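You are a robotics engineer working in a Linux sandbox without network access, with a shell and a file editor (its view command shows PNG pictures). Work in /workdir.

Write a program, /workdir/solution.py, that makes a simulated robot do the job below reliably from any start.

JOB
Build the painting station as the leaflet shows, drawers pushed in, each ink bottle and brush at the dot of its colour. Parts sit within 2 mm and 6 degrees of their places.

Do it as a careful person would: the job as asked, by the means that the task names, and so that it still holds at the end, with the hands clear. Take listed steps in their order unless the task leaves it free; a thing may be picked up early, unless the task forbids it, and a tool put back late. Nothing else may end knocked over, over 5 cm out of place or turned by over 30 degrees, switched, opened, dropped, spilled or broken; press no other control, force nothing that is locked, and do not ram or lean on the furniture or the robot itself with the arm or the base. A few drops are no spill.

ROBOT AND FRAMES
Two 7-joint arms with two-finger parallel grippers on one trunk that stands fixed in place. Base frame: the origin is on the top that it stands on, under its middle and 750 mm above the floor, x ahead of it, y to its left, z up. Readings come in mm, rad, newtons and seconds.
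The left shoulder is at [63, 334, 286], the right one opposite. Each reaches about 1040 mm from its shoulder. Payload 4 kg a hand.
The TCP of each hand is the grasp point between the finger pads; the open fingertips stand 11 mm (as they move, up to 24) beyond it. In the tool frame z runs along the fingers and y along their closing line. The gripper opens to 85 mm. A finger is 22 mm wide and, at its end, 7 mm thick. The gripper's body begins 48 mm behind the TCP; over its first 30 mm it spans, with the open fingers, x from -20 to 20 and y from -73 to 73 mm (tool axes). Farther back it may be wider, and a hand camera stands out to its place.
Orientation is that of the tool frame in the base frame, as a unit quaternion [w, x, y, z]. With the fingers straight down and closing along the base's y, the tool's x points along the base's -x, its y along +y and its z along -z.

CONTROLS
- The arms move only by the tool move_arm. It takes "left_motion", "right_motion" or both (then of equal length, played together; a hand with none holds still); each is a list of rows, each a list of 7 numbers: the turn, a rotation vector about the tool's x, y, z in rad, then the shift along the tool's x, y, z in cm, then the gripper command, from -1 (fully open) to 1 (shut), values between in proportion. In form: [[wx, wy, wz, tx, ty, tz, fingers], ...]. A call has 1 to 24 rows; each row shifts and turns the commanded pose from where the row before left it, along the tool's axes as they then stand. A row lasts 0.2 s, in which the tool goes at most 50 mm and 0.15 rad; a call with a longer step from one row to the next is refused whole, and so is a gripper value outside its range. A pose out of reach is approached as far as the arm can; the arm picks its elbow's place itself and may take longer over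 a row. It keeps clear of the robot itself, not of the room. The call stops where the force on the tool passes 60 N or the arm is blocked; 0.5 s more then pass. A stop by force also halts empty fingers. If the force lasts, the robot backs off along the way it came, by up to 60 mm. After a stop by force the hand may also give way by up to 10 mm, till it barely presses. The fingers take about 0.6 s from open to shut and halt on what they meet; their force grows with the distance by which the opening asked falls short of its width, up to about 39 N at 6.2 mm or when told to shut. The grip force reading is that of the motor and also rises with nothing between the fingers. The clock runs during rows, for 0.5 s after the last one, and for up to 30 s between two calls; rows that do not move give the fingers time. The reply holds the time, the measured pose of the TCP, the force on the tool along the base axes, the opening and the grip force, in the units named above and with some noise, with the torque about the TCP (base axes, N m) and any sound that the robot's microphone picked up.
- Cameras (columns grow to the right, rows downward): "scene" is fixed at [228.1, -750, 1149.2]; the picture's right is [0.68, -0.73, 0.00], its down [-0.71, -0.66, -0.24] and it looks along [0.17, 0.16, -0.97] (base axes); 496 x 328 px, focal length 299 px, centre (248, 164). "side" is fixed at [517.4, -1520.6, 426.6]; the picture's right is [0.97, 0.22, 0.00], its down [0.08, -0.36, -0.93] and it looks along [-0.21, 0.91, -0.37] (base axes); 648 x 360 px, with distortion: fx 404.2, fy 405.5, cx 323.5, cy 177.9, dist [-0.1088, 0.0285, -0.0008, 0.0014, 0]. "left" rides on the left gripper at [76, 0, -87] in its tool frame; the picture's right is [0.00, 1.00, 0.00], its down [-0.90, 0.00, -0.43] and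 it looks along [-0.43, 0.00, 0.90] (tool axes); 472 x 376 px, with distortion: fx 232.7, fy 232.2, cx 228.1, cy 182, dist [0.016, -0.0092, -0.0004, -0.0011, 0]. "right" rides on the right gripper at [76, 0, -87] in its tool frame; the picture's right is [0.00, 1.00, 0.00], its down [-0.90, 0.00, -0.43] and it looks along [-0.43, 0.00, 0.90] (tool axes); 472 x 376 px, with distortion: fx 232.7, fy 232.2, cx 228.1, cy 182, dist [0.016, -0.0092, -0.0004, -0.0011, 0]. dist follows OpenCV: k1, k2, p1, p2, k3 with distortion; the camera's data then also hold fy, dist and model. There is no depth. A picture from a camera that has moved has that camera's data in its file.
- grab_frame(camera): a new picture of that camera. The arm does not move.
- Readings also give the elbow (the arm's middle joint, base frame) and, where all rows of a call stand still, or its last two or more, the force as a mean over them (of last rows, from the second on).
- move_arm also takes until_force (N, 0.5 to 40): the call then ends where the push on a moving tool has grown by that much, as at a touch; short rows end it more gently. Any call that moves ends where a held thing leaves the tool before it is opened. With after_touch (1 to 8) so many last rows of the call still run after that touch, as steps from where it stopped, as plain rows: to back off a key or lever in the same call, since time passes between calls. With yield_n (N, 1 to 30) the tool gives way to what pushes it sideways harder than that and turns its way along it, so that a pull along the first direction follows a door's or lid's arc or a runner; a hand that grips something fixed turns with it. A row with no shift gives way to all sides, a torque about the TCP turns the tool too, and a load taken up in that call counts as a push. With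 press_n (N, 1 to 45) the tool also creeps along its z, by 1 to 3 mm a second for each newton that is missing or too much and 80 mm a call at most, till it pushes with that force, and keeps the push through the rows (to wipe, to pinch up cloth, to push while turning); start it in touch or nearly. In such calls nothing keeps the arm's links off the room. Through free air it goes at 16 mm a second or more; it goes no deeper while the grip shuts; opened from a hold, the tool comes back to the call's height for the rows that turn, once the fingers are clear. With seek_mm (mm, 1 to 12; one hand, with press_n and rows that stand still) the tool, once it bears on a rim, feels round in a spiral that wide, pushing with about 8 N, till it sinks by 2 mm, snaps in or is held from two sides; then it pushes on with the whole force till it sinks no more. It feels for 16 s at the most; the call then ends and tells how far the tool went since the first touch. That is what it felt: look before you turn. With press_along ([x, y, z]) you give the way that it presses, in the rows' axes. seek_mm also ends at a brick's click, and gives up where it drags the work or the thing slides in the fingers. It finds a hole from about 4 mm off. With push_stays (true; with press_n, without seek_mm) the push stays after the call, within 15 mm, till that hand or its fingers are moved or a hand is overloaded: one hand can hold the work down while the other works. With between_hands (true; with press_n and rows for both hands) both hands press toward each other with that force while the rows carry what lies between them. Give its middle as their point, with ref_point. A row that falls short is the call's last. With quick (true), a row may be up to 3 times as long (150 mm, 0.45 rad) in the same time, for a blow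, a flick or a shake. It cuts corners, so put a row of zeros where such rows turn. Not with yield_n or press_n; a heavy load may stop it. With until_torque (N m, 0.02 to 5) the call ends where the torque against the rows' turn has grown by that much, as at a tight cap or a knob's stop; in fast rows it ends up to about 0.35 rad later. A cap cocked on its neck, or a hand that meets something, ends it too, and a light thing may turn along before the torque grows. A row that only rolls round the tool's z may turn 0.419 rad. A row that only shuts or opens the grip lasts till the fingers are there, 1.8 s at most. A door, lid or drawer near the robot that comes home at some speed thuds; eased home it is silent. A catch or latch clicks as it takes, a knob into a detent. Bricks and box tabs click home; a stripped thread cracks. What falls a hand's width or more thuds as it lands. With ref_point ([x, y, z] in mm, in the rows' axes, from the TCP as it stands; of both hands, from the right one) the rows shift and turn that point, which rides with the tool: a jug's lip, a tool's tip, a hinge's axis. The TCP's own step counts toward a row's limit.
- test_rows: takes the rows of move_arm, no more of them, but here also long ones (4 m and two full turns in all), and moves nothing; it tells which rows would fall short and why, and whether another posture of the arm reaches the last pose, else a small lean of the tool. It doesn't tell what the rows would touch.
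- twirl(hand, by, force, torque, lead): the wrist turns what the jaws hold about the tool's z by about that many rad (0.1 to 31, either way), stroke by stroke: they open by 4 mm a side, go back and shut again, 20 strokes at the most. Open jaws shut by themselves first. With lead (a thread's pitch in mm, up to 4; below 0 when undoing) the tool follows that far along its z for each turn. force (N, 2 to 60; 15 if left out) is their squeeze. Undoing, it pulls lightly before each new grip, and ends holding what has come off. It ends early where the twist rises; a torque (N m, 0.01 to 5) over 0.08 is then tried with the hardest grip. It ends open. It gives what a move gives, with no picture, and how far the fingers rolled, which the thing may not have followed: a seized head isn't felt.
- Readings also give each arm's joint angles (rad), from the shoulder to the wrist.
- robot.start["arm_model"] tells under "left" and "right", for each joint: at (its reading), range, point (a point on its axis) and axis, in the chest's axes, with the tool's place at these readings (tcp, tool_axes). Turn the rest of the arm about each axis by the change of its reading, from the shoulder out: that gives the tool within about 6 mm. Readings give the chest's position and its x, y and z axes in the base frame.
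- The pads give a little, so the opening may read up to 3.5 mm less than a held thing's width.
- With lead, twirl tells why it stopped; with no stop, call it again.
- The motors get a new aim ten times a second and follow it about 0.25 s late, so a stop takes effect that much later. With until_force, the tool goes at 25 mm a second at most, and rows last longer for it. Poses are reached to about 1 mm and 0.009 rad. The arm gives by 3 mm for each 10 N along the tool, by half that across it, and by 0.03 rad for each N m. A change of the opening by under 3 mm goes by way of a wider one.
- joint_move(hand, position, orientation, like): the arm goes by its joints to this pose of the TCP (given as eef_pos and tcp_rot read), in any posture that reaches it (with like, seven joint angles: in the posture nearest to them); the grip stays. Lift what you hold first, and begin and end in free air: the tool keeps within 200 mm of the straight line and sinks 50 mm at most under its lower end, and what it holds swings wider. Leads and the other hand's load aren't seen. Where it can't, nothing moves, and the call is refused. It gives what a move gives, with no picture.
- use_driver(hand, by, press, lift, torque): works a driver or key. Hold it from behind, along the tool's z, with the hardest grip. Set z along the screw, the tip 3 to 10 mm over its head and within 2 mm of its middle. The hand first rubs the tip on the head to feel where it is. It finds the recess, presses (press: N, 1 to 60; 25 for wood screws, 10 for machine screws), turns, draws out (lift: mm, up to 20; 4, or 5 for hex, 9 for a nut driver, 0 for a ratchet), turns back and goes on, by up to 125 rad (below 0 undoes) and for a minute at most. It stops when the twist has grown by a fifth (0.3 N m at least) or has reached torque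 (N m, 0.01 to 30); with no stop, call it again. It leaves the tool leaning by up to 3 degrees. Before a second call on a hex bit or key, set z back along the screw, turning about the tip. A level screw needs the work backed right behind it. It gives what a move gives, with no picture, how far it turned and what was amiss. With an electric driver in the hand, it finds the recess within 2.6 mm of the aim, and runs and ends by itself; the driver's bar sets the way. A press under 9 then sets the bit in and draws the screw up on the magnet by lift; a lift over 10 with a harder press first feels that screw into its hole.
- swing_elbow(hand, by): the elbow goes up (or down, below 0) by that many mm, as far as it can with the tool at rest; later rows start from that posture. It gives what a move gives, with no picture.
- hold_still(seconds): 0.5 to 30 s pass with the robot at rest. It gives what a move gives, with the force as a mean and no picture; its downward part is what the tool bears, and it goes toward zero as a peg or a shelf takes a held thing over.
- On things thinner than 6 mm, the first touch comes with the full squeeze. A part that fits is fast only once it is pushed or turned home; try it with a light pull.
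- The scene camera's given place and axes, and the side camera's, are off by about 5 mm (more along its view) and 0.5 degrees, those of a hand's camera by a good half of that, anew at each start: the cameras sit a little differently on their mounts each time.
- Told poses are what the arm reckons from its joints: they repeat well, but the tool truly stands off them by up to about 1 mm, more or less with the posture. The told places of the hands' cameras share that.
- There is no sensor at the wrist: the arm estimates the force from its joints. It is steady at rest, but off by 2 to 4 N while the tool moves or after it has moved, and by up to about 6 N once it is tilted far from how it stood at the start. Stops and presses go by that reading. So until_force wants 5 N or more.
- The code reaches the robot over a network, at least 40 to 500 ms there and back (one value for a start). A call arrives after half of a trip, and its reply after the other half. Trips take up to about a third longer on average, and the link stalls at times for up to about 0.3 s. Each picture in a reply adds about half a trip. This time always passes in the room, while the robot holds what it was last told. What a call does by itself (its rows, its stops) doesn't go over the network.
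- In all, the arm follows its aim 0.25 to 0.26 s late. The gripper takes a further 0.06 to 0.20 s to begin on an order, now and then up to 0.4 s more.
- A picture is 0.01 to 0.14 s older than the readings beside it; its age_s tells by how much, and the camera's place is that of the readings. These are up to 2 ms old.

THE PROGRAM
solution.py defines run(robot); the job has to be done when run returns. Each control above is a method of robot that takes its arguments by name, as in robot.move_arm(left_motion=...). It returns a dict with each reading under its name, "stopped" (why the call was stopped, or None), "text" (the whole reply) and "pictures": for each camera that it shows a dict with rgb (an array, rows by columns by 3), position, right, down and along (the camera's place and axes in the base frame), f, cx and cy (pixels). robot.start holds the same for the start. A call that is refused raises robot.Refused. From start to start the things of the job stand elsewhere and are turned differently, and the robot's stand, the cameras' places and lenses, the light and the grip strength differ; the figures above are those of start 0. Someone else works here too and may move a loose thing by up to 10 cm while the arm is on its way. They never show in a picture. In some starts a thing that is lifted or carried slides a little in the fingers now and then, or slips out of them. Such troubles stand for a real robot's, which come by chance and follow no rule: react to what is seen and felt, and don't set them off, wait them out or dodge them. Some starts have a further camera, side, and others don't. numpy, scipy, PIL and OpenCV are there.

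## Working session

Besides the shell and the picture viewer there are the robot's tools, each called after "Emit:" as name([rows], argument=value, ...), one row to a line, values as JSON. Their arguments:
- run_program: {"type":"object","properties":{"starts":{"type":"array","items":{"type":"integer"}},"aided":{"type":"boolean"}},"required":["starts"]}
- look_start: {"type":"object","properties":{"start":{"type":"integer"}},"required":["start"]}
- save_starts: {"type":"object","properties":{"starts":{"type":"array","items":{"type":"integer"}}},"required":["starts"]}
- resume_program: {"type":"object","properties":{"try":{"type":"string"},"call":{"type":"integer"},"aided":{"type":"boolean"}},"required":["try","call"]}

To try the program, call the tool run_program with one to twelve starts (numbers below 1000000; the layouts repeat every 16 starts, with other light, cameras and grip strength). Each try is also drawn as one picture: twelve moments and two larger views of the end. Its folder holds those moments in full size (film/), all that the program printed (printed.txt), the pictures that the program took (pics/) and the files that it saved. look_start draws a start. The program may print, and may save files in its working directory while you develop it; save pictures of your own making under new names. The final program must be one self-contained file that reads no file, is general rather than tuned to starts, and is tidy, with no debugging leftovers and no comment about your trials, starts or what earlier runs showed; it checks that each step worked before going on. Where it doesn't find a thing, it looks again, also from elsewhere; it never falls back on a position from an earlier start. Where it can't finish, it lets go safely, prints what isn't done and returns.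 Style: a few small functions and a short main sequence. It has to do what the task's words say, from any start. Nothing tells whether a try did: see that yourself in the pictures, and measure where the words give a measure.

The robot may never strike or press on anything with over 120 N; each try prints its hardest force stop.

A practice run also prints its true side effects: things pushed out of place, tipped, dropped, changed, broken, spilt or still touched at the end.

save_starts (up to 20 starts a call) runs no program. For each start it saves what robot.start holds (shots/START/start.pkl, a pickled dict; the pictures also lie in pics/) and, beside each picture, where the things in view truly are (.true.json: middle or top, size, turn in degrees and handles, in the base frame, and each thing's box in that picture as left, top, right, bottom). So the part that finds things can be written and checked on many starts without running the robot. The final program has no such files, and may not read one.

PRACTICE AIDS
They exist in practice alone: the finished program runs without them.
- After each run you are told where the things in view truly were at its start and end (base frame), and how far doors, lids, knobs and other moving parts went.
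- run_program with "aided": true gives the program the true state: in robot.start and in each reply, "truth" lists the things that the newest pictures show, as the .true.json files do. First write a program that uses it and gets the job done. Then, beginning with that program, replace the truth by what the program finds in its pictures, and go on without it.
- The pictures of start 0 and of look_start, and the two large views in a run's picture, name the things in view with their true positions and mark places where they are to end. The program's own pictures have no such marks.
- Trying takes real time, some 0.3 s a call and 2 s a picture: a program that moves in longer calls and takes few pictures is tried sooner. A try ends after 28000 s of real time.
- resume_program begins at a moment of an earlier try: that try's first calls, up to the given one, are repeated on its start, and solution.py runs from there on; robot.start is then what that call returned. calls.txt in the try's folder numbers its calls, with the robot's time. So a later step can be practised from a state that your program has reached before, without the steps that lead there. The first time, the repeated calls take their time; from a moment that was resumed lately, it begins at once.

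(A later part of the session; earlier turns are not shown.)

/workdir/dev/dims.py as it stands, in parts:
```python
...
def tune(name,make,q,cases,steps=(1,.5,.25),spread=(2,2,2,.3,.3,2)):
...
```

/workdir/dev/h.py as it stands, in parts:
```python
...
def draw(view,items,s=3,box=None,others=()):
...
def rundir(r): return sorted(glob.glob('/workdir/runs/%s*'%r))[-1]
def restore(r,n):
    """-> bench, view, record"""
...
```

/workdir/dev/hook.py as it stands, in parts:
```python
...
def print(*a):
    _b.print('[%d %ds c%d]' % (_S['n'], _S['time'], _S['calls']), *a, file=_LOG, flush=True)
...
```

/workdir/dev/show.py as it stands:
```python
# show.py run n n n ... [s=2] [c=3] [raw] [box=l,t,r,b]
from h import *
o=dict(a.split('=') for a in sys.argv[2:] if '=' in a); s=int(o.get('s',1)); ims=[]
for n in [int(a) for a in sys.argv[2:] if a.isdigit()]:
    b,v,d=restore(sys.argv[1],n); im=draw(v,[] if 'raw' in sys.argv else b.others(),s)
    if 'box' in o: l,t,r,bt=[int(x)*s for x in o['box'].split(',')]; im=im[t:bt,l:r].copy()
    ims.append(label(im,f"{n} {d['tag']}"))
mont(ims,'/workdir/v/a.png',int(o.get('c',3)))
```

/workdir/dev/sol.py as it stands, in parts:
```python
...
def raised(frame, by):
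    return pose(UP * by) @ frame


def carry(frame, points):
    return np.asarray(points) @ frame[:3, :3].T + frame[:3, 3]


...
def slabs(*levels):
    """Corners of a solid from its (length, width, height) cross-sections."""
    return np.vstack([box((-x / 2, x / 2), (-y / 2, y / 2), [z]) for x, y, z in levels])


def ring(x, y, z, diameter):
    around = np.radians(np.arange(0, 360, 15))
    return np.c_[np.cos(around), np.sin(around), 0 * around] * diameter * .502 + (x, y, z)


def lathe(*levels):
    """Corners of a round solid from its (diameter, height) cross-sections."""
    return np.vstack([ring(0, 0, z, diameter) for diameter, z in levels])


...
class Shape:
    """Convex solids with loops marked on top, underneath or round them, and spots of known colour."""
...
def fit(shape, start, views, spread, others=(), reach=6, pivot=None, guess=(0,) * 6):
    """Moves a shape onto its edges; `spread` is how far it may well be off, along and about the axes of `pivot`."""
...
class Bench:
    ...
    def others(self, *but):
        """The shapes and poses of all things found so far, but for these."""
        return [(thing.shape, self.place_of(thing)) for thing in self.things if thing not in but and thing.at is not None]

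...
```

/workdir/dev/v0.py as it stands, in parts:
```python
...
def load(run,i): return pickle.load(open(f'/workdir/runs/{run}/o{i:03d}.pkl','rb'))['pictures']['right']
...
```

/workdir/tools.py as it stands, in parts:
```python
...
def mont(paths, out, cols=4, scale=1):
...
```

View /workdir/v/a.png

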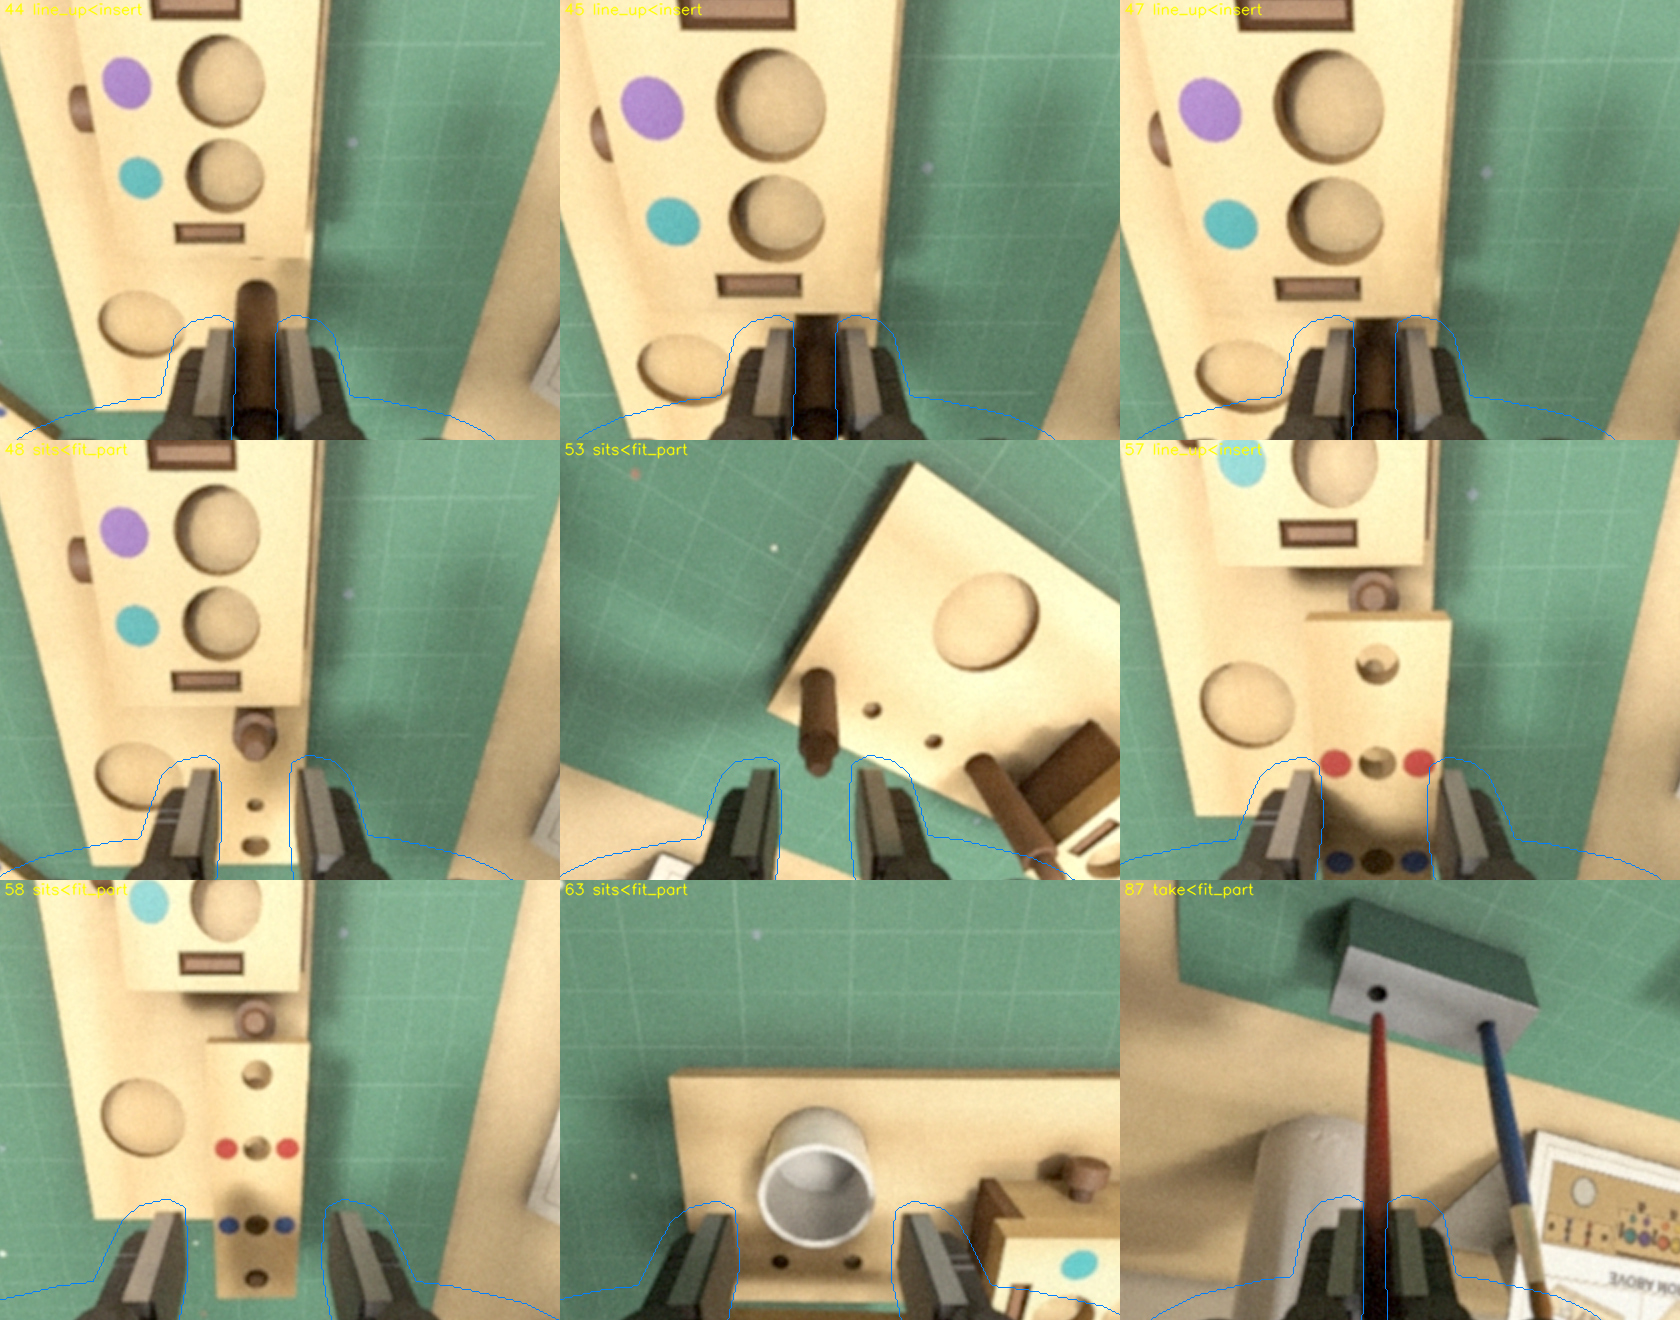

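```bash
cd /workdir/dev && cat dims.py; cat > t15.py <<'E'
from h import *
ims=[]
for n,i in ((64,10),(69,11),(79,13),(12,0)):
    b,v,d=restore('014_start3',n); b2,v2,d2=restore('014_start3',n+1); p=b2.held
    at=p.at
    if i: at=fit(p.shape,raised(at,9-at[2,3]),[v],(3,3,.01,.01,.01,.1))
    ims.append(draw(v,[(p.shape,at)],5,(carry(at,p.shape.middle),44)))
    h=b2.hold@inv(p.at)@raised(p.at,at[2,3]-p.at[2,3]); at2=fit(p.shape,v2.tool@h,[v2],(1.5,1,.01,.5,.01,.5),pivot=v2.tool)
    ims.append(draw(v2,[(p.shape,at2)],3,(carry(at2,p.shape.middle),74)))
    print(p.name,p.at[:3,3],at[:3,3],(inv(v2.tool)@at2)[:3,3],h[:3,3])
mont(ims,'/workdir/v/a.png',4)
E
python t15.py
```

```text
from h import *
def tune(name,make,q,cases,steps=(1,.5,.25),spread=(2,2,2,.3,.3,2)):
    q=dict(q); poses=[c[1] for c in cases]
    def score(q,upd=False):
        s=make(**q); tot=0
        for k,(vs,at,others) in enumerate(cases):
            a=fit(s,poses[k],vs,spread,others,3)
            if upd: poses[k]=a
            for v in vs:
                e=Edges(v,s,a,others,2); m=e.misses(a)
                tot+=(e.weights*np.exp(-.5*(m/.4)**2)).sum()/(len(m)+1)
        return tot/sum(len(c[0]) for c in cases)
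    score(q,True); best=b0=score(q,True)
    for st in steps:
        for k in q:
            for d in (st,-st):
                n=0
                while n<8:
                    r={**q,k:q[k]+d}; s=score(r)
                    if s>best+1e-3: q,best=r,s; n+=1; score(q,True)
                    else: break
                if n: break
    print(name,round(b0,3),round(best,3),{k:round(v,2) for k,v in q.items()},flush=True)
    return q
def P(shape,c,yaw): return pose(c)@spin(yaw)@pose(-shape.middle)
yellow bottle [ 467.39 -710.09   12.94] [ 465.53 -709.96    9.  ] [-3.69  0.1  50.79] [-0.47 -0.56 50.8 ]
orange bottle [ 426.64 -240.29    9.  ] [ 426.64 -240.3     9.  ] [-0.87  0.65 45.6 ] [ 0.63 -0.54 45.6 ]
teal bottle [ 439.58 -781.39    9.01] [ 439.57 -781.38    9.  ] [-1.26  0.71 46.89] [-0.15  0.62 46.9 ]
upright [ 249.01 -822.59   12.94] [ 249.01 -822.59   12.94] [-0.09  0.44 44.46] [-0.16 -0.61 44.46]
```

View /workdir/v/a.png

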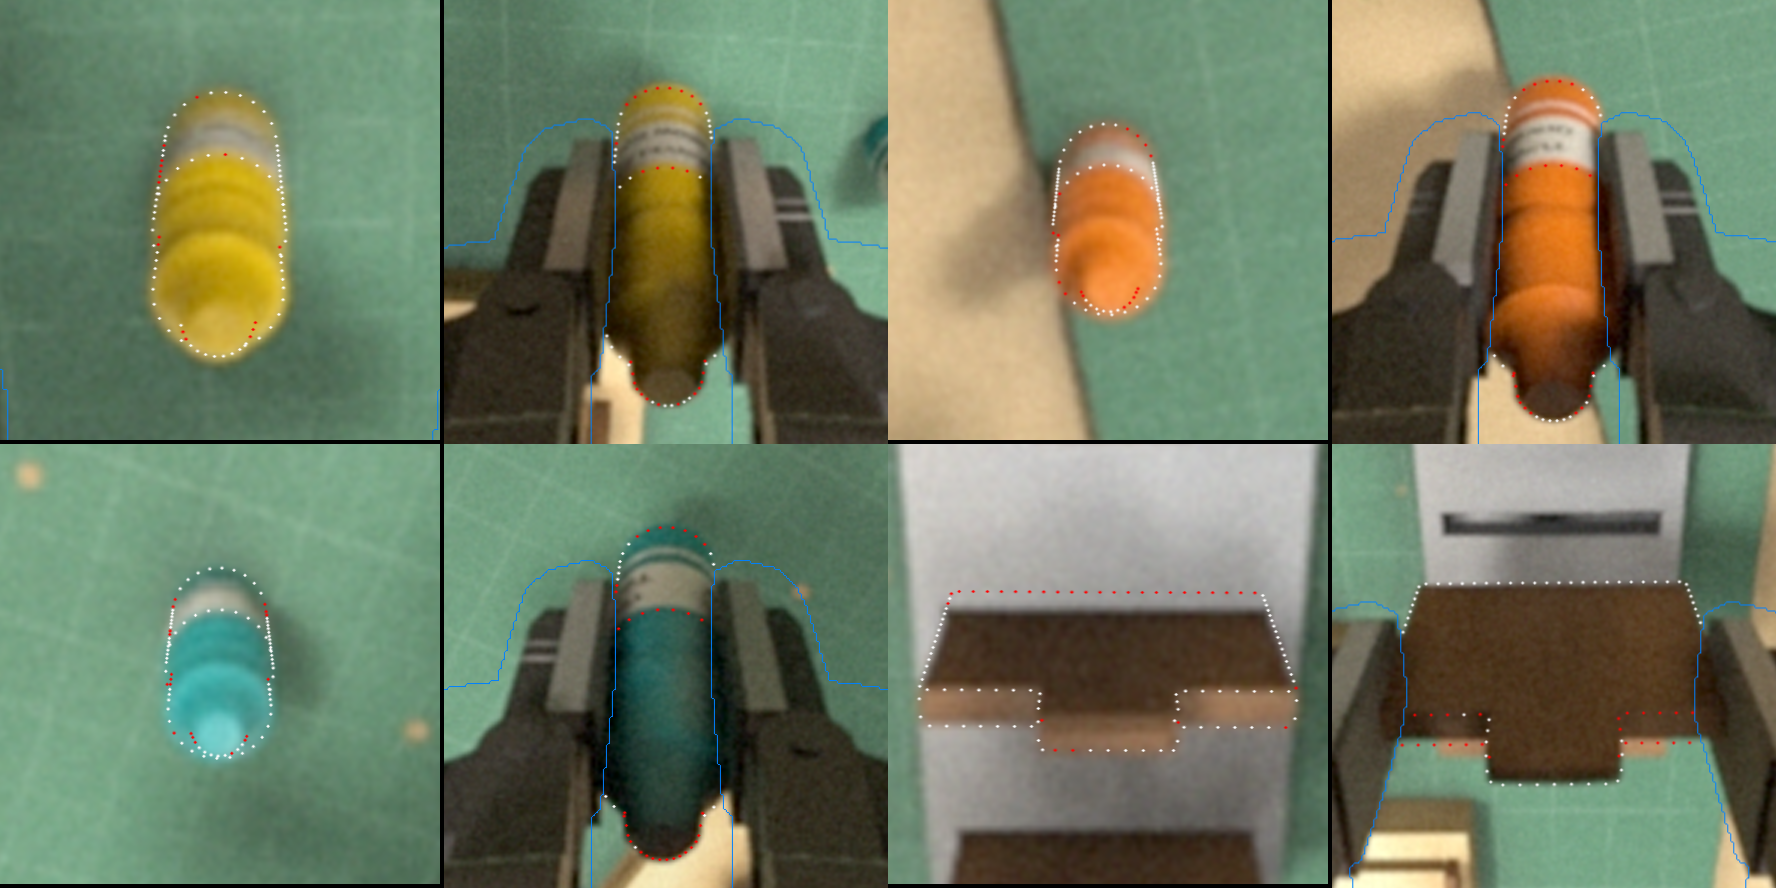

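```bash
cd /workdir/dev && cat > t16.py <<'E'
from dims import *
def cases(run,names,z):
    out=[]; n=12
    while os.path.exists(f'{rundir(run)}/v{n+2:03d}.pkl'):
        d=pickle.load(open(f'{rundir(run)}/v{n+1:03d}.pkl','rb'))
        if d['tag'].startswith('take'):
            b2,v2,_=restore(run,n+1); p=b2.held
            if names in p.name:
                b,v,_=restore(run,n); at=raised(p.at,z-p.at[2,3]); o=b.others(b.things[b2.things.index(p)])
                out.append(([v],at,o)); h=b2.hold@inv(p.at)@at
                out.append(([v2],v2.tool@h,b2.others(p)))
                b3,v3,_=restore(run,n+2); out.append(([v3],v3.tool@h,b3.others(b3.held)))
        n+=1
    return out
def bottle(d0=17,h0=2.3,d1=20.4,h1=41.5,d2=18,h2=45,d3=18,h3=60.8,d4=10.6,h4=65.7,d5=9.2,h5=69.7,d6=7,h6=71,lab=33.5):
    return Shape([lathe((d0,0),(d1,h0),(d1,h1),(d2,h2)),lathe((d2,h2),(d3,h3),(d4,h4)),lathe((d4,h4),(d5,h5),(d6,h6))],bands=[ring(0,0,lab,d1)],round=True)
def upright(c=1,hc=1.5,sh=43,tw=20,th=51.5,H=54,ct=1.25):
    return Shape([slabs((6-2*c,56-2*c,0),(6,56,hc),(6,56,sh)),slabs((6,tw,sh),(6,tw,th),(6-2*ct,tw-2*ct,H))])
def post(d0=12,h0=1.5,sh=56.5,d=9,h=65.5,d2=6.5,H=68):
    return Shape([lathe((d0,0),(14,h0),(14,sh)),lathe((d,sh),(d,h),(d2,H))],round=True)
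def pot(d0=36,h0=1.5,D=38,H=40,di=33): return Shape([lathe((d0,0),(D,h0),(D,H))],[ring(0,0,H,di)],round=True)
import inspect
def go(f,name,z):
    q={k:p.default for k,p in inspect.signature(f).parameters.items()}
    C=sum((cases(r,name,z) for r in sys.argv[2:]),[]); print(len(C)); tune(name,f,q,C,spread=(2,2,.005,.02,.02,1))
if sys.argv[1]=='a': go(bottle,'bottle',9)
else: go(upright,'upright',13); go(post,'post',9); go(pot,'pot',9)
E
export OMP_NUM_THREADS=1 OPENBLAS_NUM_THREADS=1; (python t16.py a 014_start3 & python t16.py b 014_start3; wait); python show.py 014_start4 0 1 2 3 4 5 6 7 raw c=4; python - <<'E'
from h import *
for n in range(24):
    d=pickle.load(open(f'/workdir/runs/014_start4/v{n:03d}.pkl','rb')); print(d['tag'][:8],end=' ')
E
```

```text
9
upright 0.707 0.728 {'c': 0.75, 'hc': 1.5, 'sh': 43, 'tw': 20.25, 'th': 52.5, 'H': 54, 'ct': 1.25}
6
post 0.696 0.718 {'d0': 12.25, 'h0': 1.5, 'sh': 56.25, 'd': 9, 'h': 65.25, 'd2': 6.5, 'H': 68}
3
pot 0.569 0.825 {'d0': 37.25, 'h0': 1.0, 'D': 38, 'H': 40, 'di': 34}
12
bottle 0.412 0.599 {'d0': 17, 'h0': 0.05, 'd1': 20.65, 'h1': 43.5, 'd2': 21, 'h2': 44.75, 'd3': 18, 'h3': 60.8, 'd4': 13.1, 'h4': 64.2, 'd5': 9.7, 'h5': 69.7, 'd6': 7.5, 'h6': 71, 'lab': 34.25}
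look_at< look_at< look_at< look_at< look_at< look_at< look_at< look_at< look_at< look_at< look_at< look_at< look_at< look_at< look_at< look_at< look_at< look_at< look_at< look_at< look_at< look_at< look_at< look_at< 
```

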